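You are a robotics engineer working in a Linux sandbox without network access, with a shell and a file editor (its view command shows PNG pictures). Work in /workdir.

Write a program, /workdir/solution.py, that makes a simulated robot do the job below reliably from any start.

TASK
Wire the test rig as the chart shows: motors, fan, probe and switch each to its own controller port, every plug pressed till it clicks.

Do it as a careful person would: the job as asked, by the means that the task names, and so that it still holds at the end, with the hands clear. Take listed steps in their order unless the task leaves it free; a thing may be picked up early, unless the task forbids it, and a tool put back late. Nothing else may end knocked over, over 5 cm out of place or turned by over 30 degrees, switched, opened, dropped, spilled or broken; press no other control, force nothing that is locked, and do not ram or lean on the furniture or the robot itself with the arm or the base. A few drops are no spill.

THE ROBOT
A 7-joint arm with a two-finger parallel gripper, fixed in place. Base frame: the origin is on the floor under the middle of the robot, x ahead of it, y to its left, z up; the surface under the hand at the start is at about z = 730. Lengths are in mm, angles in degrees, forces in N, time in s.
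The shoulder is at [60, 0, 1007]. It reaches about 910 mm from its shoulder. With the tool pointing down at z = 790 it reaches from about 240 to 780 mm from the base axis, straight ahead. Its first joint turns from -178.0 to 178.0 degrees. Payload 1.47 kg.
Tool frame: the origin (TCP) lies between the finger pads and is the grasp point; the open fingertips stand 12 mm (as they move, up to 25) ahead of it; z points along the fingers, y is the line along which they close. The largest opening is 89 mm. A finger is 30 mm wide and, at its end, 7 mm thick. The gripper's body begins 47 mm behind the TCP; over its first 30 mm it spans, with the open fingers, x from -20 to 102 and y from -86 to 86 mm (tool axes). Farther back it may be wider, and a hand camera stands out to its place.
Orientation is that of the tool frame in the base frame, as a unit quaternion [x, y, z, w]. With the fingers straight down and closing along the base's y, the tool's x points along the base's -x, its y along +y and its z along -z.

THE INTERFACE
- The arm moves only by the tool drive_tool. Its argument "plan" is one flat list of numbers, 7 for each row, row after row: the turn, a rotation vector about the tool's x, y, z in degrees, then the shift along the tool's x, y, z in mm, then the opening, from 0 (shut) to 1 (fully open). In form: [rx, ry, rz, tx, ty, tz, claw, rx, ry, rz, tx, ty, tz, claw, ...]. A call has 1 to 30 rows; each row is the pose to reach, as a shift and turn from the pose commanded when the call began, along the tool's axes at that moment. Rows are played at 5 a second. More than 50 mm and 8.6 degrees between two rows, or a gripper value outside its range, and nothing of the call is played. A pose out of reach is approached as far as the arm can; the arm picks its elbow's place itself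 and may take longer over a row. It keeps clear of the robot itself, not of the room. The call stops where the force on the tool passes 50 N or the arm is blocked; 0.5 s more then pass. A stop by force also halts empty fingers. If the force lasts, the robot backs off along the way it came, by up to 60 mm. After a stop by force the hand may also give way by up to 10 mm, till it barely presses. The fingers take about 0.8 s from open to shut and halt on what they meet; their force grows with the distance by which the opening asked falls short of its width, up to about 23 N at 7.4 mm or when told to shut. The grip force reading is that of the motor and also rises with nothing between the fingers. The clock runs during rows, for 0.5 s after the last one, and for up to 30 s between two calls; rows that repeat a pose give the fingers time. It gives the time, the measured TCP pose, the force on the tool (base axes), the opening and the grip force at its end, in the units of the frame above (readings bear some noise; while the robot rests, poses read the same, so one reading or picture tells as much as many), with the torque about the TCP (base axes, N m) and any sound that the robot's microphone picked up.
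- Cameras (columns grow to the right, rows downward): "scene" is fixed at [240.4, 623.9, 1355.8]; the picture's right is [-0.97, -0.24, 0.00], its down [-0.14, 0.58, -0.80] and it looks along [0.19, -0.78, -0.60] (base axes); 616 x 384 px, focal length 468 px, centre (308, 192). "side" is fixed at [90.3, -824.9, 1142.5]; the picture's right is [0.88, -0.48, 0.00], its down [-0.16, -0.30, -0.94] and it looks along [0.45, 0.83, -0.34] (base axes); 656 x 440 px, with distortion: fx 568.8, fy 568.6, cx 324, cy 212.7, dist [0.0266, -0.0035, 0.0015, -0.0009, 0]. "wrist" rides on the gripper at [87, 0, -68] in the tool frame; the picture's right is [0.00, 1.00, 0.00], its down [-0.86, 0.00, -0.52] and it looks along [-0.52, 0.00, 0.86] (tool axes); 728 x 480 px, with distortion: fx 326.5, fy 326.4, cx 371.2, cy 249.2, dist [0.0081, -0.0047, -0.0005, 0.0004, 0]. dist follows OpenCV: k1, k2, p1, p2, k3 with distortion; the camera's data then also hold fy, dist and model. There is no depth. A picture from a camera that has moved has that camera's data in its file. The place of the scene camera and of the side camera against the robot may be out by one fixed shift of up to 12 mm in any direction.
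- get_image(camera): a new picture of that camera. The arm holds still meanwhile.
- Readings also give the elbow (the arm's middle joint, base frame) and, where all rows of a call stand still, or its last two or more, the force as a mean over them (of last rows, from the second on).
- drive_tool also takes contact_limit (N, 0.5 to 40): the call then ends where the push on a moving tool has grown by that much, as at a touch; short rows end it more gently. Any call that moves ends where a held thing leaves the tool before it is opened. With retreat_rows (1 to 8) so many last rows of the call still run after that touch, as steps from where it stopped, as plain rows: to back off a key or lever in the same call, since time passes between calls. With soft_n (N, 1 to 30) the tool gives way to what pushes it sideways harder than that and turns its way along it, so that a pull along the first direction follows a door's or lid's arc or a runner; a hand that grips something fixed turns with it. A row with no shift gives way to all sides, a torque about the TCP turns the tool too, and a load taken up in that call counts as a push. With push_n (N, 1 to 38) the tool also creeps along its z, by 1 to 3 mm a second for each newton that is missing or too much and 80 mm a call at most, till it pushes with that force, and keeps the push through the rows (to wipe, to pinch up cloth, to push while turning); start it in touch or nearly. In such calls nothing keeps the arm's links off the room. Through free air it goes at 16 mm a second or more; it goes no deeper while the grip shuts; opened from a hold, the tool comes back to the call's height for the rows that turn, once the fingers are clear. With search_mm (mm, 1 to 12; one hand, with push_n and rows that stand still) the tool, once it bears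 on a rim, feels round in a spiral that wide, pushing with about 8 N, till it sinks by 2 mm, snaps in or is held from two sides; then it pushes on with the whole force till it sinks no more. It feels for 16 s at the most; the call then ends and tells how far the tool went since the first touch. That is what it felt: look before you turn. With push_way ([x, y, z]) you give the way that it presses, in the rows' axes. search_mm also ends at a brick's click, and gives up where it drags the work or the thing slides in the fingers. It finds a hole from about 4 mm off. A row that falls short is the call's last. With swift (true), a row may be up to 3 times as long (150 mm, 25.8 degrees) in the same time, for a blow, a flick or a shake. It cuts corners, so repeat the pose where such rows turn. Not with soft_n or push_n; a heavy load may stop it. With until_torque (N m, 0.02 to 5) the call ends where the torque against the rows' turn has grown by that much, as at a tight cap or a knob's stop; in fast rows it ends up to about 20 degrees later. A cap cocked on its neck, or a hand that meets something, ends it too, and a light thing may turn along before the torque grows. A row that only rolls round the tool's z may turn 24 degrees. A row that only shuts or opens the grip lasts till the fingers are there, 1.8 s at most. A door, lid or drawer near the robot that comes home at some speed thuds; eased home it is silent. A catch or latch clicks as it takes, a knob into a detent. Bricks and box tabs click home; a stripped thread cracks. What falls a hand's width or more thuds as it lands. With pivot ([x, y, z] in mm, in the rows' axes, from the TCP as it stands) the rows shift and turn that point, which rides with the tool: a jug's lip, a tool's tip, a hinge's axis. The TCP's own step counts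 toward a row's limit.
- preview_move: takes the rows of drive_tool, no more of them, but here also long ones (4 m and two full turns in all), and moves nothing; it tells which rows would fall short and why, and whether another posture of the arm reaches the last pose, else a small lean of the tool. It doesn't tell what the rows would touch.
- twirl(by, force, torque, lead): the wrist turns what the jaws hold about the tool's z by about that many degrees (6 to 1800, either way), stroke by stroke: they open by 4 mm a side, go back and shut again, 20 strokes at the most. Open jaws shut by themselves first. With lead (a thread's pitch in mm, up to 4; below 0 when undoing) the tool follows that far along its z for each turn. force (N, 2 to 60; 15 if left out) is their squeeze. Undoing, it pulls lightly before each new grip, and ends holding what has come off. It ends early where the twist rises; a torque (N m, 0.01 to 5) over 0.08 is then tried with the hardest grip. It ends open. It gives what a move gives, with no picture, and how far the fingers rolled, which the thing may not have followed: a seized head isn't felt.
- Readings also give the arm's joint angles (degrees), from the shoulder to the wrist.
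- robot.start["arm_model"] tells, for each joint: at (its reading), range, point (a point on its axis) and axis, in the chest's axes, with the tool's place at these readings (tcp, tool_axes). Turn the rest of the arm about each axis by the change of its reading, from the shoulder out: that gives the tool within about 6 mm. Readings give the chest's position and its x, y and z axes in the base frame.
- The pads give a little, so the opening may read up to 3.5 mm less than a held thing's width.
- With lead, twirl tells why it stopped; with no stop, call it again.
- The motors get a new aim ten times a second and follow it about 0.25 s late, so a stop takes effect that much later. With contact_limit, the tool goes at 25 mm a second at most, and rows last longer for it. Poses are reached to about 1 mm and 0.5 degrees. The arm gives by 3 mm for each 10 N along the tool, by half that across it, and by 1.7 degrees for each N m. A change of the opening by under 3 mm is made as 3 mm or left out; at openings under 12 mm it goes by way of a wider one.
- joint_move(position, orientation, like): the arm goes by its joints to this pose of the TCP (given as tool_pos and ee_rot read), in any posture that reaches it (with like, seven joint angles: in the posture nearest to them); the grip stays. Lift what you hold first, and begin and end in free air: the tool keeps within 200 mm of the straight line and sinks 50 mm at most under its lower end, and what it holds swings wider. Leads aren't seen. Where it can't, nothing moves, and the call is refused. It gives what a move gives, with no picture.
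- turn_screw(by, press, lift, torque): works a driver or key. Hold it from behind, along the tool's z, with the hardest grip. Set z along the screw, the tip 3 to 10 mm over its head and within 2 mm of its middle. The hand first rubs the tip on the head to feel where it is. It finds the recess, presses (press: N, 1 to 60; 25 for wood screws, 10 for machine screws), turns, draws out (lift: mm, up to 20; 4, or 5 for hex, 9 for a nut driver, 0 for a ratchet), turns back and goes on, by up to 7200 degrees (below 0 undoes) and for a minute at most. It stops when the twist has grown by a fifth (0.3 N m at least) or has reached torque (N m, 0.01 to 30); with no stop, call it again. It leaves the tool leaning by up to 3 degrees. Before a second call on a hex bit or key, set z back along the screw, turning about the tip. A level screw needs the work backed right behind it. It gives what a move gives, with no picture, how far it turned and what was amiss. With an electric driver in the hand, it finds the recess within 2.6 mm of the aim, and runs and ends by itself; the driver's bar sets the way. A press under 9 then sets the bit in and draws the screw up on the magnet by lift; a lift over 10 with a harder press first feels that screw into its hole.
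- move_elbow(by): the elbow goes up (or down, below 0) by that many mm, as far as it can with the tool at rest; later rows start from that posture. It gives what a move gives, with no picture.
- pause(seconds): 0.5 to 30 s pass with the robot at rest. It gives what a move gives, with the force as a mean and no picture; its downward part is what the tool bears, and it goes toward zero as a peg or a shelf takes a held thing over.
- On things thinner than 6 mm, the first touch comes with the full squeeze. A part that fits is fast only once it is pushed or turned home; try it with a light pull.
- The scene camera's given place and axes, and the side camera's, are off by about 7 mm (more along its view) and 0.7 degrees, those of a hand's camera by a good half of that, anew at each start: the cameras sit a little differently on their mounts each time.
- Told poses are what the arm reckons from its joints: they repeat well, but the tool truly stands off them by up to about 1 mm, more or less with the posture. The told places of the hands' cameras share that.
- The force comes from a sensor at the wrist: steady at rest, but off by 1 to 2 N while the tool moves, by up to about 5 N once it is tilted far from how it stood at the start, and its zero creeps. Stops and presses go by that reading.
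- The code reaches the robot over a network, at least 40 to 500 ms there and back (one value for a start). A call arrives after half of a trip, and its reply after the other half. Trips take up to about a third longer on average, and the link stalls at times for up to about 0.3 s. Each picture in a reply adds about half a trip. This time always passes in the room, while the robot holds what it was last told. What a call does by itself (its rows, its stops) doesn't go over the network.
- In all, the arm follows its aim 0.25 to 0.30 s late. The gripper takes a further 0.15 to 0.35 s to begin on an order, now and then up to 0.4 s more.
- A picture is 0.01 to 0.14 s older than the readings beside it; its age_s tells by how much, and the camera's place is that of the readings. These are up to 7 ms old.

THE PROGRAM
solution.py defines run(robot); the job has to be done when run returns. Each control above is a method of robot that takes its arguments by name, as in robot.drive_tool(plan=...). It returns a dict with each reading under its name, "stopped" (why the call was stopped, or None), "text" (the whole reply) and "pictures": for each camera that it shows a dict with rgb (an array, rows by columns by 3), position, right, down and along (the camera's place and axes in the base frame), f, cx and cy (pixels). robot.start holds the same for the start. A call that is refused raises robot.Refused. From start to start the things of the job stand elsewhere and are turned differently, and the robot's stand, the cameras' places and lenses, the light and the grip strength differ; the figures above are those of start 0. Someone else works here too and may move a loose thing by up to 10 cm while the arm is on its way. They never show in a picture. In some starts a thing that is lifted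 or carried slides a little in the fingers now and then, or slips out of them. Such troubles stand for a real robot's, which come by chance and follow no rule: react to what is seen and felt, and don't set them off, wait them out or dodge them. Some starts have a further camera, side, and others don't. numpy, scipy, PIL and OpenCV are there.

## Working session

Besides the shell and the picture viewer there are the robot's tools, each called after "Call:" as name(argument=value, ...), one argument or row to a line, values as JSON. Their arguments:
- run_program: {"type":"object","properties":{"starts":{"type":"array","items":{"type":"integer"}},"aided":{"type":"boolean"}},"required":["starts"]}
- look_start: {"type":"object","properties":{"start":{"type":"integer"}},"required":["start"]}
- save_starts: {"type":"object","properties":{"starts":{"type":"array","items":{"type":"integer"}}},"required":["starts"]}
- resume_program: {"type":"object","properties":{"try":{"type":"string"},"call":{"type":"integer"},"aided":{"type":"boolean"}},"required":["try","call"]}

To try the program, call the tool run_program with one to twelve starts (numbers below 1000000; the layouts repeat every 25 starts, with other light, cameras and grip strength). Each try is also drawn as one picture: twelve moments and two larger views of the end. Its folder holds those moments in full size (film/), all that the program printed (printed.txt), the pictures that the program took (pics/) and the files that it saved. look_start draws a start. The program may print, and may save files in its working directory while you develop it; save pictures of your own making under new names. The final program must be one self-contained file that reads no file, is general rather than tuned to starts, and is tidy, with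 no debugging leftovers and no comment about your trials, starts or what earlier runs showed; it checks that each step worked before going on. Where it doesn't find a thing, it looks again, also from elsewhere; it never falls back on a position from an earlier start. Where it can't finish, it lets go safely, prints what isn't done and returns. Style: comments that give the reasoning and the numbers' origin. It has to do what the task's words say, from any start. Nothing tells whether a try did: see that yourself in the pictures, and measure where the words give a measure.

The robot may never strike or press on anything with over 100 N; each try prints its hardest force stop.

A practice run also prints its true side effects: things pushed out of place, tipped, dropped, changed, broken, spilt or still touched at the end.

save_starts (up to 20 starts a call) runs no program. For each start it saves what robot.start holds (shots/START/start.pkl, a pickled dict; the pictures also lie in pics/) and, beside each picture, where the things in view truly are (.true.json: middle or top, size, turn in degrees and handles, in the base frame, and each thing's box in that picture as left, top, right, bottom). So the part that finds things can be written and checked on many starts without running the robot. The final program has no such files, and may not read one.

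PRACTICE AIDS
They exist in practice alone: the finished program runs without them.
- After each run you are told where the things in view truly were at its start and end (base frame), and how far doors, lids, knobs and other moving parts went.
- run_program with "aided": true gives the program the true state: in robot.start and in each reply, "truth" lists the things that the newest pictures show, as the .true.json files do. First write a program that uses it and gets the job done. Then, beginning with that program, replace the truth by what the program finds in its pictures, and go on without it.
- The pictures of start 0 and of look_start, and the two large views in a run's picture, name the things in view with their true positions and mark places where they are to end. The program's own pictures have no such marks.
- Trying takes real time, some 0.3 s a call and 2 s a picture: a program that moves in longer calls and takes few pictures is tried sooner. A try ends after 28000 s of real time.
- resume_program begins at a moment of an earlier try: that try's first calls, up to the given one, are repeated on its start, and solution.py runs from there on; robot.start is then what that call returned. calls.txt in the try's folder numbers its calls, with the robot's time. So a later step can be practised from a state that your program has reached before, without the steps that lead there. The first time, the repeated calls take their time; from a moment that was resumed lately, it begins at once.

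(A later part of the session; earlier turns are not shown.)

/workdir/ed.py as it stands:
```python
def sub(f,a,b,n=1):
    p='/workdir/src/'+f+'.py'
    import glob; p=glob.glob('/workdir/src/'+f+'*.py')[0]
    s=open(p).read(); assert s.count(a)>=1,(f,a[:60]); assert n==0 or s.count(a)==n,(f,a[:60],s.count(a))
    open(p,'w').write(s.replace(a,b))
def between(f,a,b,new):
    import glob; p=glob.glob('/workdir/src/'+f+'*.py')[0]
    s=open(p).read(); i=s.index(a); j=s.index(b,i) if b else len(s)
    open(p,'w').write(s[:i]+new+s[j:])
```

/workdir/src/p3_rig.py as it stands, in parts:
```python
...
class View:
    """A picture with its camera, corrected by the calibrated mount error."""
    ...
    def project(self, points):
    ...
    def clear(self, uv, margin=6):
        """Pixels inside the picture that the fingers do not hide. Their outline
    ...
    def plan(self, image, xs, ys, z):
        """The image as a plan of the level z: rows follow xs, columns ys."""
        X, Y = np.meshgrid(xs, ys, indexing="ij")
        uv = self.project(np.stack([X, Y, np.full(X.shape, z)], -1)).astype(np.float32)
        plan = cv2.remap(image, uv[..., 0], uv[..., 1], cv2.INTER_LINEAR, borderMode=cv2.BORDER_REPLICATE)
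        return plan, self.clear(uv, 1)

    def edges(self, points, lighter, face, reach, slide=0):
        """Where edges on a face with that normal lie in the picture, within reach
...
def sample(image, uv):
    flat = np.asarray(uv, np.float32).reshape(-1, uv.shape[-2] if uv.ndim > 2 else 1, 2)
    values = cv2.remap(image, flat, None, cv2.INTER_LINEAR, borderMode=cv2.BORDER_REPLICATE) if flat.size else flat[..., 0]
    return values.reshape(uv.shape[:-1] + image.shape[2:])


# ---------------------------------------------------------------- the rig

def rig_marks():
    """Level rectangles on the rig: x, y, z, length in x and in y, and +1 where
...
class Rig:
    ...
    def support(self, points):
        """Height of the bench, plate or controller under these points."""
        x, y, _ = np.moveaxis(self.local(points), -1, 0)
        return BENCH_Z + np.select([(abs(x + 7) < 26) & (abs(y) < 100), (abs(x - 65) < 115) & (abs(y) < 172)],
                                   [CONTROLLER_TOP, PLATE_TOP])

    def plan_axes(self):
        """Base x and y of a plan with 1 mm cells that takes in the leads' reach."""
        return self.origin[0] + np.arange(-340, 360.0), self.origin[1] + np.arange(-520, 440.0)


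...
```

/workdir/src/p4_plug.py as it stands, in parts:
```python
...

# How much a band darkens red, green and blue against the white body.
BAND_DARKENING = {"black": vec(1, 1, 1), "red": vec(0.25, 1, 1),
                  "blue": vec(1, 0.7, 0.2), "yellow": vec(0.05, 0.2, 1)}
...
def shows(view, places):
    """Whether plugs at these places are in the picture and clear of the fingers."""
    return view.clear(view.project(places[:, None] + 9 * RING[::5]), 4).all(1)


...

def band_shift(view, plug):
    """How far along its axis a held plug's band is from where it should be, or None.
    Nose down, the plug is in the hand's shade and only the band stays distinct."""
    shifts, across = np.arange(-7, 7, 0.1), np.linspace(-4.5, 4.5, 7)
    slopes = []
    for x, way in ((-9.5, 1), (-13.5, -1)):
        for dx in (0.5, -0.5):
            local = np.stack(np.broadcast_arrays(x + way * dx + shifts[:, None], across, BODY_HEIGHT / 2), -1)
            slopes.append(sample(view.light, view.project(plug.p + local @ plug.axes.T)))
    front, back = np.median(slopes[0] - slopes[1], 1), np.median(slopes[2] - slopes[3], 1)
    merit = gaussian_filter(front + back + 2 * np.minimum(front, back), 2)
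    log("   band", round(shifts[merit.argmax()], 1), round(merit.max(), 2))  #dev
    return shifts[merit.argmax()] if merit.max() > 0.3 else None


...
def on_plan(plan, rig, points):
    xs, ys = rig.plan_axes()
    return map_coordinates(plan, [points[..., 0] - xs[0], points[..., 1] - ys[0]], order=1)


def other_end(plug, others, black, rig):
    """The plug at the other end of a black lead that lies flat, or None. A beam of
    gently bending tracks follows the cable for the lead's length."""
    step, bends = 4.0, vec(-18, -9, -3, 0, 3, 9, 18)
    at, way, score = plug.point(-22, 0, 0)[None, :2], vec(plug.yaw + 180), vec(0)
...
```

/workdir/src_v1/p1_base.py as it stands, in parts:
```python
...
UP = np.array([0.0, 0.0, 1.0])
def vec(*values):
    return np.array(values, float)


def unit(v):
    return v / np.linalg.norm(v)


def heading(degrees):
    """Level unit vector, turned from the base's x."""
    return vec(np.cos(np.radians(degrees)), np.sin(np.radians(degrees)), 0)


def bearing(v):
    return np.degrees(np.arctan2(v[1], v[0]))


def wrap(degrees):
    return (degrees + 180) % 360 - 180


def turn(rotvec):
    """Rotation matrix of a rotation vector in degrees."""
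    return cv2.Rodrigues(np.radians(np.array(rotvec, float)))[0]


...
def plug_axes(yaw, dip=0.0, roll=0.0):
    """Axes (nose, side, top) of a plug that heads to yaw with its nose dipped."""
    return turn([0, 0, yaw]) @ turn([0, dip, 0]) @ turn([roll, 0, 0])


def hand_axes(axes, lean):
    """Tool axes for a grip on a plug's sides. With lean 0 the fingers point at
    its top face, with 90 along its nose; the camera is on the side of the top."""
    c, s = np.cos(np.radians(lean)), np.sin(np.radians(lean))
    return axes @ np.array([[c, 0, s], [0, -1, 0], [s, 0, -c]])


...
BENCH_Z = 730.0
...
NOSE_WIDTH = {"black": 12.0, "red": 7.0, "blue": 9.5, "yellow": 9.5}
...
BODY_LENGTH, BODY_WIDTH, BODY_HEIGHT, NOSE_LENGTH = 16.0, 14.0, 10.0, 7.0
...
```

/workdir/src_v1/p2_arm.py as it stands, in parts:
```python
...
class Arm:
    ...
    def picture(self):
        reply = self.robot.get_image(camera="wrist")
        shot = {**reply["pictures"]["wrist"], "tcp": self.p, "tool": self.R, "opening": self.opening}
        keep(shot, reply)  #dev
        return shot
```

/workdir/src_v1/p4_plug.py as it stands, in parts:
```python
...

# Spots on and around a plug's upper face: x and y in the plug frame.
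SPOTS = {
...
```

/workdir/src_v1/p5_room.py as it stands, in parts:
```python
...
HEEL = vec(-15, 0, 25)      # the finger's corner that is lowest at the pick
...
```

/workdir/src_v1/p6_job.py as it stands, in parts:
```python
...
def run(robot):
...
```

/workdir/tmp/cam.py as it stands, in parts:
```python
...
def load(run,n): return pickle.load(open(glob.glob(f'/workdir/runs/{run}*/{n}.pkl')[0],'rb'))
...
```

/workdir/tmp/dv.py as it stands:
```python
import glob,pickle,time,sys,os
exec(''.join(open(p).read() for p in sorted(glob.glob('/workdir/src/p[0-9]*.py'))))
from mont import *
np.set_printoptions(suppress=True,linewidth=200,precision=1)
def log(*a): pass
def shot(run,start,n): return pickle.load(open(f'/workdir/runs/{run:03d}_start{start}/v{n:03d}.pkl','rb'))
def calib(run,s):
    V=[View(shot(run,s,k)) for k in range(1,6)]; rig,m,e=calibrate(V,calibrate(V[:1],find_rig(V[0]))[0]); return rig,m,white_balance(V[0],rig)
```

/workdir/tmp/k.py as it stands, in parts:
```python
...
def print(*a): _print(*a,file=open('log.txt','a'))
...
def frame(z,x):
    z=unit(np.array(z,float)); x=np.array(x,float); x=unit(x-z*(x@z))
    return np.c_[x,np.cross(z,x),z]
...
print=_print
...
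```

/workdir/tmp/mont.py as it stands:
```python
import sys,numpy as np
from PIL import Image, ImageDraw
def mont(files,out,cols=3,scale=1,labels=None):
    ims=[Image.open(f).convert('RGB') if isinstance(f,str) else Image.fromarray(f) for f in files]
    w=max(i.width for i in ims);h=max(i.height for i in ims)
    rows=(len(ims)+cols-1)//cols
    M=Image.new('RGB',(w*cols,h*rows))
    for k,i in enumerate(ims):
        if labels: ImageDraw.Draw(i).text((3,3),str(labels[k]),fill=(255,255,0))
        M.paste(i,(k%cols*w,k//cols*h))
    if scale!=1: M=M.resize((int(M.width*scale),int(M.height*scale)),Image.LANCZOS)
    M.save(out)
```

```bash
cd /workdir && cp src_v1/p4_plug.py src/p4_plug.py && python - <<'E'
from ed import *
between('p4','# Spots on and around','def band_shift','''BAND_EDGES = ((-9.5, 1), (-13.5, -1))       # along the plug frame's x, and the way to the white

# Spots on and around a plug's upper face: x and y in the plug frame. They keep
# near the middle line, since the band of a rolled plug looks slanted.
SPOTS = {
    "front": [(-6, -2), (-6, 2), (-3, -2.5), (-3, 2.5), (0, 0), (3, 0)],
    "band": [(-11.5, -1.5), (-11.5, 1.5)],
    "back": [(-15, -2), (-15, 2)],
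    "left": [(-6, 12), (-2, 12), (4, 11)],
    "right": [(-6, -12), (-2, -12), (4, -11)],
    "ahead": [(12, -2), (12, 2)],
    "cable": [(x, y) for x in (-21, -25, -29) for y in (-2, 0, 2)],
    "flanks": [(x, y) for y in (-7, 7) for x in (-25, -29)],
}
BELOW_TOP = {"cable": 5, "flanks": 5}


def likeness(light):
    """How much the lightness at the SPOTS (first index) looks like a plug, 0 to 1:
    an even white head that stands out all round, a dark band, white, a cable."""
    front, band = light["front"].min(0), light["band"].max(0)
    cable = light["cable"].reshape(3, 3, -1).min(1).max(0)
    terms = [(front - band) / 0.35,
             (light["back"].mean(0) - band + 0.08) / 0.22,
             (light["flanks"].reshape(2, 2, -1).mean(1).max(0) - cable) / 0.3,
             (front - light["front"].max(0) + 0.5) / 0.25]
    terms += [(front - light[side].mean(0) + 0.08) / 0.28 for side in ("left", "right", "ahead")]
    terms = np.clip(terms, 0.02, 1)
    return np.sqrt(terms[:4].prod(0) * terms[4:].mean(0) * np.sqrt(terms[4:].min(0)))


class Plug:
    """A plug's colour, shoulder point and axes."""

    def __init__(self, colour, p, axes):
        self.colour, self.p, self.axes, self.score = colour, p, axes, 0.0
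        self.yaw = bearing(axes[:, 0])
        self.dip = -np.degrees(np.arcsin(axes[2, 0]))
        self.middle = self.point(-BODY_LENGTH / 2, 0, 0)
        # Past the diagonal of its section, shutting fingers roll it onto its narrow side.
        self.on_side = abs(axes[2, 1]) * BODY_WIDTH > abs(axes[2, 2]) * BODY_HEIGHT

    def point(self, *local):
        return self.p + self.axes @ vec(*local)

    def moved(self, shift, turned=(0, 0, 0)):
        """Shifted and turned in the base frame."""
        return Plug(self.colour, self.p + shift, turn(turned) @ self.axes)

    def slid(self, along):
        return self.moved(along * self.axes[:, 0])

    def seen_from(self, p, R):
        """The same plug in the frame that has this origin and these axes."""
        return Plug(self.colour, (self.p - p) @ R, R.T @ self.axes)

    def carried_by(self, p, R):
        return Plug(self.colour, p + R @ self.p, R @ self.axes)

    def __repr__(self):  #dev
        roll = (np.degrees(np.arctan2(self.axes[2, 1], self.axes[2, 2])) + 90) % 180 - 90  #dev
        return f"<{self.colour} {self.middle} y{self.yaw:.0f} d{self.dip:.0f} r{roll:.0f} s{self.score:.2f}>"  #dev


def spot_pixels(view, tops, axes, part):
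    """Pixels of one part's spots for plugs whose upper faces end at tops."""
    spots = np.array([(x, y, -BELOW_TOP.get(part, 0)) for x, y in SPOTS[part]], float)
    return view.project((spots @ axes.T)[:, None] + tops)


def likeness_at(view, tops, axes):
    """Likeness of plugs at these places, and whether the view shows them."""
    pixels = {part: spot_pixels(view, tops, axes, part) for part in SPOTS}
    seen = view.clear(np.concatenate([pixels[part] for part in ("front", "band", "cable")]), 1).all(0)
    return likeness({part: sample(view.light, uv) for part, uv in pixels.items()}), seen


def band_colour(views, top, axes):
    darkening = np.zeros(3)
    for view in views:
        front, band = (sample(view.rgb, spot_pixels(view, top, axes, part)).mean((0, 1)) for part in ("front", "band"))
        darkening += 1 - band / (front + 1)
    return max(BAND_DARKENING, key=lambda colour: darkening @ unit(BAND_DARKENING[colour]))


def spot_plugs(view, xs, ys, z):
    """Likely plugs on a plan of the level z with 1 mm cells: likeness, top, yaw."""
    plans = {}
    for below in (0, 5):
        plan, seen = view.plan(view.light, xs, ys, z - below)
        plans[below] = cv2.GaussianBlur(plan, (0, 0), 0.5).ravel()
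    top = plans[0].reshape(seen.shape)
    seen[:32] = seen[-32:] = seen[:, :32] = seen[:, -32:] = False
    # Only light cells with something dark within a band's distance are worth the test.
    inner = cv2.erode(top, np.ones((3, 3)))
    cells = np.flatnonzero(seen & (inner > cv2.blur(top, (35, 35)) + 0.03) & (inner > cv2.erode(top, np.ones((25, 25))) + 0.2))
    best, best_yaw = np.zeros(top.size, np.float32), np.zeros(top.size)
    for yaw in range(0, 360, 10):
        light = {}
        for part, spots in SPOTS.items():
            steps = np.round(np.array(spots) @ plug_axes(yaw)[:2, :2].T).astype(int) @ (len(ys), 1)
            light[part] = plans[BELOW_TOP.get(part, 0)][steps[:, None] + cells]
        score = likeness(light)
        better = score > best[cells]
        best[cells[better]], best_yaw[cells[better]] = score[better], yaw
    best = cv2.GaussianBlur(best.reshape(top.shape), (0, 0), 0.7)
    peaks = np.argwhere((best > 0.3) & (best == cv2.dilate(best, np.ones((11, 11)))))
    return [(best[i, j], vec(xs[i], ys[j], z), best_yaw[i * len(ys) + j]) for i, j in peaks]


def plug_edges(plug):
    """Points on the edges of the one or two faces that are turned up, the ways to their
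    lighter sides, and their faces' normals. Other faces, in shade, match the wood."""
    body, nose = vec(0, BODY_WIDTH, BODY_HEIGHT) / 2, vec(0, NOSE_WIDTH[plug.colour], 6) / 2
    ahead, rows = vec(1, 0, 0), []
    for face in (vec(0, 0, 1), vec(0, 1, 0), vec(0, 0, -1), vec(0, -1, 0)):
        if plug.axes[2] @ face < 0.3:
            continue
        across = np.cross(face, ahead)
        marks = [(x, t, body, way * ahead) for x, way in BAND_EDGES for t in np.linspace(-0.7, 0.7, 6)]
        marks += [(-BODY_LENGTH, t, body, ahead) for t in (-0.7, -0.5, 0.5, 0.7)]
        marks += [(NOSE_LENGTH, t, nose, -ahead) for t in np.linspace(-0.6, 0.6, 4)]
        for side in (-1, 1):
            if side * plug.axes[2] @ across < 0.3:
                marks += [(x, side, body, -side * across) for x in np.linspace(-8, -1.5, 6)]
                marks += [(x, side, nose, -side * across) for x in np.linspace(2.5, 5.5, 3)]
        rows += [(x * ahead + (face + t * across) * size, lighter, face) for x, t, size, lighter in marks]
    return np.array(rows).swapaxes(0, 1)


def fit_plug(views, plug, spread):
    """Fit the plug's edges to the views. spread: how far it may be off ahead, aside and up,
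    and in roll, dip and yaw. Its score becomes the share of edge points that are met."""
    level, x = plug_axes(plug.yaw), np.zeros(6)

    def posed(x):
        return plug.moved(level @ x[:3], level @ x[3:])

    for reach, slide in ((2, 2.5), (1.5, 0), (1.2, 0)):
        now = posed(x)
        points, lighter, faces = plug_edges(now)
        found, visible = [], 0
        for view in views:
            toward = view.position - now.p
            facing = faces @ now.axes.T @ unit(toward) > 0.25
            P, across, normals = now.p + points[facing] @ now.axes.T, lighter[facing] @ now.axes.T, faces[facing] @ now.axes.T
            index, uv, normal = view.edges(P, across, normals, reach, int(slide * view.f[0] / np.linalg.norm(toward)))
            found.append((view, points[facing][index], uv, normal))
            visible += view.clear(view.project(P), 4).sum()

        def errors(x):
            at = posed(x)
            return np.concatenate([((view.project(at.p + local @ at.axes.T) - uv) * normal).sum(1)
                                   for view, local, uv, normal in found] + [x / spread])

        x = robust_fit(errors, x, 0.5, 3)
    fitted = posed(x)
    fitted.score = (abs(errors(x)[:-6]) < 0.7).sum() / max(visible, 20)
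    return fitted


def fit_rolled(views, colour, middle, yaw, dip, spread):
    """The best fit over all rolls: a twisted cable leaves a plug lying on any edge."""
    best = None
    for roll in (0, 90, 30, -30, 60, -60):
        plug = fit_plug(views, Plug(colour, middle, plug_axes(yaw, dip, roll)).slid(BODY_LENGTH / 2), spread)
        if best is None or plug.score > best.score + 0.03:
            best = plug
        if best.score > 0.9:
            break
    return best


def place_plug(views, view, top, yaw, rig):
    """The plug that one view shows at top, with its height from the other views; None
    if they do not bear it out. If no other shows it, it lies on what is under it."""
    axes, ray = plug_axes(yaw), top - view.position
    tops = top + np.outer(BENCH_Z + np.arange(8.0, 70) - top[2], ray / ray[2])
    scores, seen = np.array([likeness_at(other, tops, axes) for other in views]).swapaxes(0, 1)
    afloat = abs(tops[:, 2] - BODY_HEIGHT - rig.support(tops))
    merit = gaussian_filter(((scores - 0.3) * seen).sum(0), 1.5) - np.minimum(0.03 * afloat, 0.3)
    k = merit.argmax()
    showing = [other for other, ok in zip(views, seen[:, k] * (scores[:, k] > 0.15)) if ok]
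    if merit[k] < 0.2 or not showing:
        return None
    spread = vec(6, 6, 6, 40, 40, 40) if len(showing) > 1 else vec(6, 6, 1, 30, 4, 40)
    middle = tops[k] - axes @ vec(BODY_LENGTH, 0, BODY_HEIGHT) / 2
    plug = fit_rolled(showing, band_colour(showing, tops[k], axes), middle, yaw, 0, spread)
    plug.views = len(showing)  #dev
    return plug if plug.score > 0.7 else None


def find_plugs(views, rig):
    """All loose plugs in the views. Among the devices too much looks like one."""
    spots = [(*spot, view) for view in views for spot in spot_plugs(view, *rig.plan_axes(), BENCH_Z + BODY_HEIGHT)]
    plugs = []
    for _, top, yaw, view in sorted(spots, key=lambda spot: -spot[0])[:80]:
        x, y, _ = rig.local(top)
        ray = unit(top - view.position)
        known = any(np.linalg.norm(np.cross(ray, plug.p + 5 * UP - top)) < 9 for plug in plugs)
        if not known and not (x > 100 and abs(y) < 175):
            plug = place_plug(views, view, top, yaw, rig)
            if plug and all(np.linalg.norm(plug.middle - other.middle) > 9 for other in plugs):
                plugs.append(plug)
    return plugs


''')
sub('p3','''

# ---------------------------------------------------------------- the rig''','''

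def robust_fit(errors, x, scale, rounds):
    """Gauss-Newton steps in which errors well over scale count for little. The last
    len(x) errors are the prior's, which always count."""
    for _ in range(rounds):
        error = errors(x)
        J = np.array([errors(x + 0.01 * step) - error for step in np.eye(len(x))]).T / 0.01
        for k in range(4):
            left = error + J @ change if k else error
            weight = 1 / (1 + (left / max(scale, np.median(abs(left)))) ** 2)
            weight[-len(x):] = 1
            change = -np.linalg.solve(J.T @ (J * weight[:, None]), J.T @ (error * weight))
        x = x + change
    return x


# ---------------------------------------------------------------- the rig''')
E
cd tmp; cat > t3.py <<'E'
from dv import *
C=pickle.load(open('cal16.pkl','rb'))
def overviews(run,s):
    L=open(f'/workdir/runs/{run:03d}_start{s}/log.txt').read().splitlines(); out=[];last=0;prev=''
    for l in L:
        if l.startswith('PIC '): last=int(l.split()[1])
        if l.startswith('  plug') and prev.startswith('PIC'): out.append(last)
        prev=l
    return out
if __name__=='__main__':
  for s in (2,4,8,11):
    rig,m,g=C[s]
    for last in overviews(16,s)[::3]:
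        V=[View(shot(16,s,n),m,g) for n in range(last-4,last+1)]
        t=time.time();sp=[spot_plugs(v,*rig.plan_axes(),740) for v in V];t1=time.time()-t
        t=time.time();P=find_plugs(V,rig)
        print(s,last,[len(x) for x in sp],'%.1f %.1f'%(t1,time.time()-t),''.join(sorted(p.colour[2] for p in P)),'min %.2f'%min(p.score for p in P),[p for p in P if p.axes[2,2]<0.97 or abs(p.middle[2]-735)>2.5][:3])
E
python t3.py
```

```text
2 11 [91, 147, 139, 67, 63] 5.2 8.0 aaaaaaddlluu min 0.74 [<black [ 654.1 -130.   732.4] y171 d1 r1 s1.00>]
2 34 [91, 157, 150, 67, 50] 5.1 13.8 aaaaaaaaddllu min 0.71 [<blue [507.1 -65.  737.3] y-93 d-2 r-71 s0.97>, <black [890.2 -99.2 734.8] y-113 d-2 r-69 s0.72>, <black [683.2 103.3 734.8] y-94 d-4 r-81 s0.71>]
2 51 [84, 120, 128, 41, 52] 4.3 10.0 aaaaaaaddll min 0.79 [<black [ 647.6 -173.1  732.1] y172 d-1 r1 s0.95>, <black [ 653.9 -129.4  732. ] y172 d-2 r0 s0.95>, <black [507.1 -63.6 739. ] y-92 d4 r-69 s0.79>]
2 68 [113, 161, 150, 55, 53] 4.5 7.8 aaaaaaaddllu min 0.71 [<blue [507.2 -64.7 738.6] y-94 d0 r-71 s0.93>, <black [682.5 123.2 735.1] y92 d-6 r82 s0.71>]
4 11 [91, 123, 110, 46, 49] 4.7 10.7 aaaaaaddlluu min 0.97 []
4 37 [101, 131, 121, 43, 45] 4.4 7.9 aaaaaaddllu min 0.95 [<black [ 383.4 -199.3  738.4] y-91 d2 r3 s1.00>, <blue [ 437.2 -177.9  738.3] y-102 d3 r-5 s1.00>, <red [ 340.4 -220.2  738.6] y-89 d3 r1 s1.00>]
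4 56 [81, 140, 136, 61, 44] 4.6 9.8 aaaaaaddllu min 0.87 []
4 76 [115, 152, 124, 48, 49] 4.5 7.3 aaaaaaddllu min 0.93 [<blue [ 427.7 -255.5  736.6] y-111 d2 r-15 s0.93>]
8 11 [61, 79, 91, 47, 45] 3.7 11.7 aaaaaaddlluu min 0.82 [<red [ 375.2 -378.   732.2] y-89 d1 r-3 s0.87>]
8 35 [54, 76, 90, 19, 32] 4.0 15.4 aaaaaaddlluu min 0.73 [<yellow [365.8  83.4 732.2] y84 d1 r-88 s0.73>]
8 56 [90, 88, 108, 47, 38] 5.0 14.2 aaaaaaaddlluu min 0.74 [<black [540.1 132.4 732.7] y179 d-2 r70 s0.84>, <black [ 528.1 -367.   738.1] y-176 d-0 r3 s0.86>, <black [540.8 177.3 731.8] y180 d-2 r-2 s0.95>]
11 11 [64, 90, 83, 43, 47] 4.9 15.3 aaaaaaddlluu min 0.87 []
11 32 [60, 63, 69, 26, 29] 4.4 14.6 aaaaaaddlluu min 0.89 []
11 54 [90, 84, 102, 46, 43] 5.3 12.3 aaaaaaddlluu min 0.91 []
```

```bash
cd /workdir/tmp; cat > t4.py <<'E'
from t3 import *
s,last=2,34
rig,m,g=C[s]
V=[View(shot(16,s,n),m,g) for n in range(last-4,last+1)]
L=[]
for v in V[:3]+V[4:]:
    im=v.picture['rgb'].copy()
    for a,top,yaw in spot_plugs(v,*rig.plan_axes(),740):
        u=v.project(top).astype(int); w=v.project(top-15*heading(yaw)).astype(int)
        c=(0,255,0) if a>0.7 else (0,160,255) if a>0.5 else (255,0,0)
        cv2.circle(im,tuple(u.tolist()),3,c,1); cv2.line(im,tuple(u.tolist()),tuple(w.tolist()),c,1)
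    L.append(im)
mont(L,'a.png',cols=2)
E
python t4.py
```

```text
(no output)
```

View /workdir/tmp/a.png

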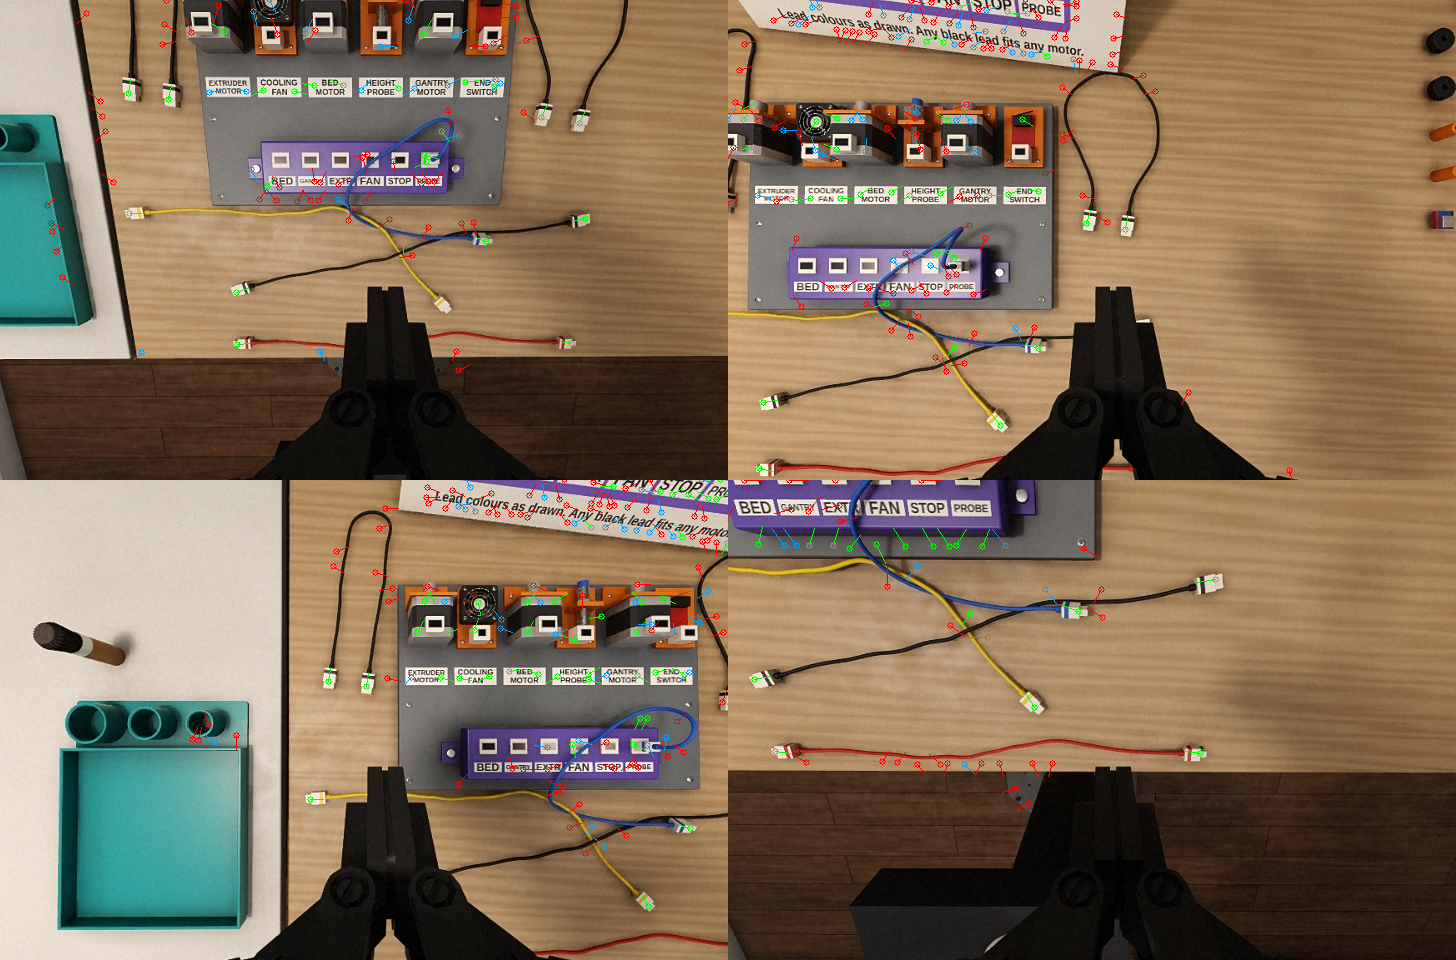

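```bash
cd /workdir && python - <<'E'
from ed import *
between('p4','    # Only light cells with','    best, best_yaw','''    # Only white cells, lighter than the bench and with no colour, are worth the test.
    brightest = view.plan(view.rgb, xs, ys, z)[0].max(2)
    light = cv2.erode(top, np.ones((3, 3))) > np.minimum(cv2.blur(top, (61, 61)), np.median(top[seen]) + 0.3) + 0.08
    cells = np.flatnonzero(seen & light & (top > np.median(top[seen])) & (top > np.log(brightest + 20) - 0.3))
''')
sub('p4','''    spots = [(*spot, view) for view in views for spot in spot_plugs(view, *rig.plan_axes(), BENCH_Z + BODY_HEIGHT)]
    plugs = []
    for _, top, yaw, view in sorted(spots, key=lambda spot: -spot[0])[:80]:
        x, y, _ = rig.local(top)
        ray = unit(top - view.position)
        known = any(np.linalg.norm(np.cross(ray, plug.p + 5 * UP - top)) < 9 for plug in plugs)
        if not known and not (x > 100 and abs(y) < 175):
''','''    xs, ys = rig.plan_axes()
    spots = [(*spot, view) for view in views for spot in spot_plugs(view, xs[:-110], ys, BENCH_Z + BODY_HEIGHT)]
    spots = [spot for spot in spots for x, y, _ in [rig.local(spot[1])] if x < 66 or abs(y) > 175]
    plugs = []
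    for _, top, yaw, view in sorted(spots, key=lambda spot: -spot[0])[:70]:
        ray = unit(top - view.position)
        if all(np.linalg.norm(np.cross(ray, plug.p + 5 * UP - top)) > 9 for plug in plugs):
''')
sub('p4','Among the devices too much looks like one.','Among the devices and their labels too much looks like one.')
sub('p4','''    best = None
    for roll in (0, 90, 30, -30, 60, -60):''','''    best = None
    for roll in (0, 90, 30, -30, 60, -60):''')
sub('p4','''        if best.score > 0.9:
            break''','''        if best.score > 0.9 or (roll == 90 and best.score < 0.45):
            break''')
E
cd tmp; python t3.py; python - <<'E'
import cProfile,pstats
from t3 import *
rig,m,g=C[8]
V=[View(shot(16,8,n),m,g) for n in range(31,36)]
cProfile.run('find_plugs(V,rig)','p.out'); pstats.Stats('p.out').sort_stats('cumtime').print_stats(12)
E
```

```text
2 11 [53, 117, 116, 23, 25] 3.9 5.7 aaaaaaddlluu min 0.74 [<black [ 654.1 -130.   732.4] y171 d1 r1 s1.00>]
2 34 [51, 123, 119, 26, 27] 3.8 4.2 aaaaaaddllu min 0.96 [<blue [507.1 -65.  737.3] y-93 d-2 r-71 s0.97>]
2 51 [42, 86, 88, 8, 13] 3.4 4.2 aaaaaaaddll min 0.79 [<black [ 647.6 -173.1  732.1] y172 d-1 r1 s0.95>, <black [ 653.9 -129.4  732. ] y172 d-2 r0 s0.95>, <black [507.1 -63.6 739. ] y-92 d4 r-69 s0.79>]
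2 68 [64, 126, 132, 21, 22] 3.6 4.4 aaaaaaddllu min 0.89 [<blue [507.2 -64.7 738.6] y-94 d0 r-71 s0.93>]
4 11 [49, 102, 91, 18, 21] 3.8 3.9 aaaaaaddlluu min 0.97 []
4 37 [52, 112, 104, 15, 17] 4.1 4.3 aaaaaaddllu min 0.95 [<black [ 383.4 -199.3  738.4] y-91 d2 r3 s1.00>, <blue [ 437.2 -177.9  738.3] y-102 d3 r-5 s1.00>, <red [ 340.4 -220.2  738.6] y-89 d3 r1 s1.00>]
4 56 [43, 116, 107, 27, 20] 3.6 4.4 aaaaaaddllu min 0.87 []
4 76 [66, 131, 104, 19, 25] 3.7 3.6 aaaaaaddllu min 0.93 [<blue [ 427.7 -255.5  736.6] y-111 d2 r-15 s0.93>]
8 11 [51, 65, 75, 24, 32] 3.8 6.2 aaaaaaddlluu min 0.82 [<red [ 375.2 -378.   732.2] y-89 d1 r-3 s0.87>]
8 35 [45, 62, 68, 6, 17] 3.9 7.2 aaaaaaddlluu min 0.73 [<yellow [365.8  83.4 732.2] y84 d1 r-88 s0.73>]
8 56 [70, 76, 89, 33, 27] 3.5 5.4 aaaaaaddlluu min 0.74 [<black [540.1 132.4 732.7] y179 d-2 r70 s0.84>, <black [ 528.1 -367.   738.1] y-176 d-0 r3 s0.86>, <black [540.8 177.3 731.8] y180 d-2 r-2 s0.95>]
11 11 [48, 75, 68, 22, 22] 3.7 6.8 aaaaaaddlluu min 0.87 []
11 32 [41, 44, 56, 8, 12] 4.0 5.8 aaaaaaddlluu min 0.89 []
11 54 [71, 70, 86, 33, 23] 4.5 4.3 aaaaaaddlluu min 0.91 []
Sun Dec 27 15:35:27 2026    p.out

         896002 function calls in 6.328 seconds

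   Ordered by: cumulative time
   List reduced from 206 to 12 due to restriction <12>

   ncalls  tottime  percall  cumtime  percall filename:lineno(function)
        1    0.000    0.000    6.328    6.328 {built-in method builtins.exec}
        1    0.000    0.000    6.328    6.328 <string>:1(<module>)
        1    0.007    0.007    6.328    6.328 <string>:681(find_plugs)
        5    0.701    0.140    3.175    0.635 <string>:573(spot_plugs)
       43    0.006    0.000    3.095    0.072 <string>:662(place_plug)
       19    0.001    0.000    2.666    0.140 <string>:650(fit_rolled)
       55    0.045    0.001    2.657    0.048 <string>:619(fit_plug)
    16167    1.997    0.000    2.598    0.000 <string>:254(project)
      165    0.111    0.001    1.743    0.011 <string>:324(robust_fit)
       15    0.024    0.002    1.673    0.112 <string>:285(plan)
     3520    0.154    0.000    1.369    0.000 <string>:639(errors)
      516    0.094    0.000    0.568    0.001 <string>:292(edges)
```

```bash
cd /workdir; grep -B8 "fingers missed" runs/016_start4/log.txt | cut -c1-170; grep -B7 "did not shut" runs/016_start11/log.txt | cut -c1-170;  grep -B4 "something lies" runs/016_start11/log.txt | cut -c1-170; grep -E "grip|band" runs/016_start8/log.txt | cut -c1-100 | tail -12; grep -h "refused" runs/01[456]*/log.txt | sort | uniq | head -20
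```

```text
PIC 64
  refind <blue [ 426.2 -255.9  735.2] yaw -121 up [-0.01, -0.02, 1.0] s 0.72> 1 [ 0.2  0.8 -1.7]
   t422 [ 425.8 -255.4  794.5] F [-0.7 -0.2  0.6] op 30.0 q [ -7  14 -27 133  11  35  78]  
PIC 65
  refind <blue [ 424.1 -256.2  738.1] yaw -112 up [-0.02, -0.37, 0.93] s 0.86> 2 [ 1.3 -0.3  0.9]
   t424 [ 424.7 -256.1  775.8] F [-0.7  0.   0.5] op 30.0 q [-10  16 -24 134  13  31  67]  
   t426 [ 423.5 -255.9  761.8] F [-0.7  0.   0.5] op 30.0 q [-11  19 -23 134  15  29  66]  
   t428 [ 424.4 -257.   767.6] F [-4.3  1.7 12.6] op 0.4 q [-10  18 -24 134  14  30  66]  
TROUBLE the fingers missed the blue plug
  grip early -0.7 behind 5.3 <blue [333.6 295.9 735. ] yaw 111 up [0.0, -0.0, 1.0] s 0.22>
   t284 [338.5 282.8 754. ] F [-0.5 -1.1  0.6] op 30.0 q [  39   32  -23  137   85   79 -167]  
   t285 [338.  282.9 762.5] F [-0.4 -1.2  0.6] op 30.0 q [  39   30  -23  138   85   78 -166]  
   t286 [341.3 275.8 761. ] F [-0.5 -1.1  0.4] op 30.0 q [  38   30  -24  138   84   79 -166]  
   t288 [341.3 276.3 753.7] F [-0.5 -1.1  1.1] op 30.0 q [  38   32  -23  137   84   79 -167]  stopped in row 7: the force on the tool changed by
   t289 [341.3 276.3 753.7] F [-0.7 -1.   0.8] op 30.0 q [  38   32  -23  137   84   79 -167]  
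   t290 [340.4 276.3 754.2] F [-0.5 -1.2  0.6] op 5.6 q [  38   32  -23  137   84   79 -167]  
TROUBLE the fingers did not shut on the blue plug's sides
PIC 63
  refind <blue [361.7 -28.8 734.2] yaw -75 up [-0.01, 0.01, 1.0] s 0.94> 2 [-0.2 -0.  -0.9]
   t391 [356.4  -8.9 761.4] F [ 2.5  0.  -0.6] op 30.0 q [ 52  23 -14 149 -61  64 168]  
   t392 [356.7  -8.5 757.1] F [2.1 0.  0.5] op 30.0 q [ 52  24 -14 148 -61  64 169]  stopped in row 6: the force on the tool changed by
TROUBLE something lies under the fingers beside the blue plug
   band -7.0 1.47
  grip early -0.1 behind 6.2 <blue [413.2 181.9 735.5] yaw 89 up [-0.0, -0.0, 1.0] s 0.22>
   band 6.8 1.31
  grip early -0.6 behind 18.4 <blue [412.8 188.5 735.2] yaw 89 up [-0.0, -0.0, 1.0] s 0.90>
   band -7.0 1.43
  grip early -0.5 behind 5.3 <blue [413.  181.6 735.1] yaw 90 up [-0.0, -0.0, 1.0] s 0.21>
TROUBLE got no good grip on the blue plug
TROUBLE the arm refused a move (it found no way there; nothing moved)
refused [ 136.    80.3 -119.6  147.8   -0.    65.4   69.8]
refused [-30.  -77.5  41.3 157.8  43.5  82.8 -15.5]
refused [-30.7 -38.9  31.7 139.3  23.7  57.4 -11.6]
refused [-33.1 -47.7  23.  123.2  21.5  83.1 -13.1] it found no way there; nothing moved
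refused [-37.4 -60.8  56.6 145.9  53.6  50.8 -11.8]
refused [-37.7 -41.9  36.7 138.8  29.2  59.7 -15.5] it found no way there; nothing moved
refused [-38.3 -39.1  36.1 136.3  24.4  64.1 -17.3] it found no way there; nothing moved
refused [-38.6 -37.7  35.8 135.1  22.1  66.2 -18.3] it found no way there; nothing moved
refused [-39.8 -43.   38.1 138.6  30.9  60.5 -16.8] it found no way there; nothing moved
refused [-40.1 -43.7  26.5 142.9  27.   61.  -26.7] it found no way there; nothing moved
refused [-40.4 -72.4  43.  155.7  45.5  79.7 -24.4]
refused [-40.9 -50.3  66.7 132.1  45.4  66.4   3.4] it found no way there; nothing moved
refused [-41.  -39.4  37.6 135.5  24.6  66.  -19.5] it found no way there; nothing moved
refused [-41.  -39.8  31.8 137.7  22.7  66.2 -24.5] it found no way there; nothing moved
refused [-41.1 -49.6  21.4 146.8  26.5  64.8 -32.4]
refused [-42.2 -38.   34.9 135.   21.   69.1 -23.7] it found no way there; nothing moved
refused [-42.3 -40.2  32.6 137.6  23.6  66.7 -25.2] it found no way there; nothing moved
refused [-42.4 -44.5  28.2 142.7  28.7  61.8 -28.2] it found no way there; nothing moved
refused [-43.2 -52.1  63.  135.8  46.7  67.   -4.4] it found no way there; nothing moved
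```

```bash
cd /workdir && python - <<'E'
from ed import *
# faster plans
between('p3','        X, Y = np.meshgrid(xs, ys, indexing="ij")','        plan = cv2.remap','''        # The map is smooth, so every eighth cell is projected and the rest interpolated.
        X, Y = np.meshgrid(*(c[0] + (c[1] - c[0]) * np.arange(-0.5 - 4, len(c) + 12, 8) for c in (xs, ys)), indexing="ij")
        uv = self.project(np.stack([X, Y, np.full(X.shape, z)], -1)).astype(np.float32)
        uv = cv2.resize(uv, None, fx=8, fy=8)[8:8 + len(xs), 8:8 + len(ys)]
''')
between('p4','def band_colour','def spot_plugs','''def colour_of(views, plug):
    """From how the band and the cable's thick end darken the white of the head."""
    darkening = np.zeros(3)
    for view in views:
        toward = unit(view.position - plug.p) @ plug.axes * vec(0, 1, 1)
        near = toward / max(abs(toward[1:]) / vec(BODY_WIDTH, BODY_HEIGHT) * 2)
        points = np.array([near + (x, 0, 0) for x in (-6, -4, -12, -11)] + [(x, 0, 0) for x in (-20, -22, -24)])
        rgb = sample(view.rgb, view.project(plug.p + points @ plug.axes.T))
        darkening += (1 - rgb[2:] / (rgb[:2].mean(0) + 1)).sum(0)
    return max(DARKENING, key=lambda colour: darkening @ unit(DARKENING[colour]))


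''')
between('p4','# How much a band darkens','BAND_EDGES','''# How much a lead's colour darkens red, green and blue against the plug's white.
DARKENING = {"black": vec(1, 1, 1), "red": vec(0.25, 1, 1), "blue": vec(1, 0.75, 0.3), "yellow": vec(0.05, 0.2, 1)}
''')
sub('p4','''def fit_rolled(views, colour, middle, yaw, dip, spread):
    """The best fit over all rolls: a twisted cable leaves a plug lying on any edge."""
    best = None
''','''def fit_rolled(views, middle, yaw, dip, spread):
    """The best fit over all rolls: a twisted cable leaves a plug lying on any edge."""
    best, colour = None, colour_of(views, Plug(None, middle, plug_axes(yaw, dip)).slid(BODY_LENGTH / 2))
''')
sub('p4','''            break
    return best
''','''            break
    best.colour = colour_of(views, best)
    return best
''')
sub('p4','fit_rolled(showing, band_colour(showing, tops[k], axes), middle,','fit_rolled(showing, middle,')
between('p4','def band_shift','# ------------------------------------------------','''def refind_plug(view, plug):
    """The plug in one close view, at the height it is known to have; None if it is gone."""
    xs, ys = (c + np.arange(-65, 65.0) for c in plug.p[:2])
    spots = spot_plugs(view, xs, ys, plug.middle[2] + BODY_HEIGHT / 2)
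    for _, top, yaw in sorted(spots, key=lambda spot: np.linalg.norm(spot[1] - plug.p) / spot[0])[:4]:
        if abs(wrap(yaw - plug.yaw)) < 45 and np.linalg.norm(top - plug.p) < 30:
            middle = top - plug_axes(yaw) @ vec(BODY_LENGTH, 0, BODY_HEIGHT) / 2
            found = fit_rolled([view], middle, yaw, plug.dip, vec(6, 6, 0.3, 30, 3, 40))
            log("  refind", found, (found.middle - plug.middle) @ plug_axes(plug.yaw))  #dev
            if found.colour == plug.colour and found.score > 0.55:
                return found
    return None


def band_place(view, face, nose, side, reach):
    """How far along the nose from face, a point on a held plug's near face, its shoulder
    is; None if no plug shows. In the hand's shade only the band stays distinct."""
    step = 0.1
    along = np.arange(-BODY_LENGTH - reach, reach, step) + 0.5
    points = face + along[:, None, None] * nose + np.linspace(-3.5, 3.5, 8)[:, None] * side
    profile = np.median(sample(view.light, view.project(points)), 1)
    body = along[:int((BODY_LENGTH - 2) / step)] + reach
    pattern = gaussian_filter(1.0 - ((body > BAND_EDGES[1][0]) & (body < BAND_EDGES[0][0])), 0.5 / step)
    windows = np.lib.stride_tricks.sliding_window_view(profile, len(body))
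    windows = windows - windows.mean(1, keepdims=True)
    # Correlation; the added grain keeps a blank stretch from matching.
    match = windows @ unit(pattern - pattern.mean()) / np.sqrt((windows ** 2 + 0.03 ** 2).sum(1))
    log("   band", round(match.argmax() * step - reach, 1), round(match.max(), 2))  #dev
    return match.argmax() * step - reach if match.max() > 0.7 else None


''')
E
cd tmp; python t3.py | cut -c1-150 | head -5; cat > t5.py <<'E'
from t3 import *
import re
def log(*a): print(*a,end=' | ')
import dv; dv.log=log
G=hand_axes(np.eye(3),66).T
for s in (2,4,8,11):
    rig,m,g=C[s]
    L=open(f'/workdir/runs/016_start{s}/log.txt').read().splitlines()
    for i,l in enumerate(L):
        if l.startswith('PIC ') and i+1<len(L) and L[i+1].startswith('   band'):
            n=int(l.split()[1]); v=View(shot(16,s,n),m,g); p,R=v.picture['tcp'],v.picture['tool']; A=R@G
            print(s,n,'old',L[i+1].strip(),end=' ')
            band_place(v,p+R@HEEL+A@vec(11,0,9.4),A[:,0],A[:,1],10); print(L[i+2][:40])
E
python t5.py
```

```text
2 11 [53, 117, 116, 23, 24] 2.0 4.4 aaaaaaddlluu min 0.74 [<red [ 365.2 -186.8  736.1] y-99 d1 r-18 s0.91>, <black [ 654.1 -130.   732.4] y171 d1 r1 s
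2 34 [49, 123, 119, 27, 27] 2.6 3.3 aaaaaaddllu min 0.84 [<red [ 364.4 -187.4  734.7] y-100 d-0 r-21 s0.88>, <blue [507.1 -64.8 737. ] y-93 d-0 r-73 s
2 51 [42, 86, 89, 9, 13] 1.7 4.2 aaaaaaddllu min 0.79 [<black [ 647.6 -173.1  732.1] y172 d-1 r1 s0.95>, <black [ 653.9 -129.4  732. ] y172 d-2 r0 s0.
2 68 [64, 127, 132, 21, 22] 2.5 2.7 aaaaaaddllu min 0.87 [<red [ 365.5 -186.5  736.6] y-101 d1 r-17 s0.90>, <blue [507.3 -64.6 738.2] y-94 d2 r-71 s0.
4 11 [49, 102, 91, 18, 21] 2.3 3.5 aaaaaaddlluu min 0.88 []
2 28 old band 1.2 2.22    band 2.2 0.98 |   grip early -1.4 behind 13.0 <blue [393
2 29 old band 0.1 1.8    band 2.1 0.91 |    rig offset [-2.04, -0.52, 0.06] 372 4
4 21 old band -0.5 2.06    band 0.7 0.97 |   grip early -0.6 behind 11.4 <blue [342
4 22 old band 0.7 2.29    band 1.3 0.96 |    rig offset [-0.53, 0.09, 0.58] 379 47
4 30 old band -6.1 3.76    band -8.6 0.97 |   grip early -0.8 behind 2.3 <blue [ 436
4 31 old band -2.5 3.52    band -4.4 0.97 |   grip early -0.7 behind 6.7 <blue [ 437
4 32 old band -1.7 3.63    band -3.8 0.97 |   grip early -1.0 behind 7.4 <blue [ 438
8 14 old band -7.0 1.47    band 2.0 0.98 |   grip early -0.1 behind 6.2 <blue [413.
8 15 old band 6.8 1.31    band 7.9 0.98 |   grip early -0.6 behind 18.4 <blue [412
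8 16 old band -7.0 1.43    band 1.1 0.97 |   grip early -0.5 behind 5.3 <blue [413.
11 49 old band -7.0 1.76    band 1.1 0.98 |   grip early -0.7 behind 5.3 <blue [333.
```

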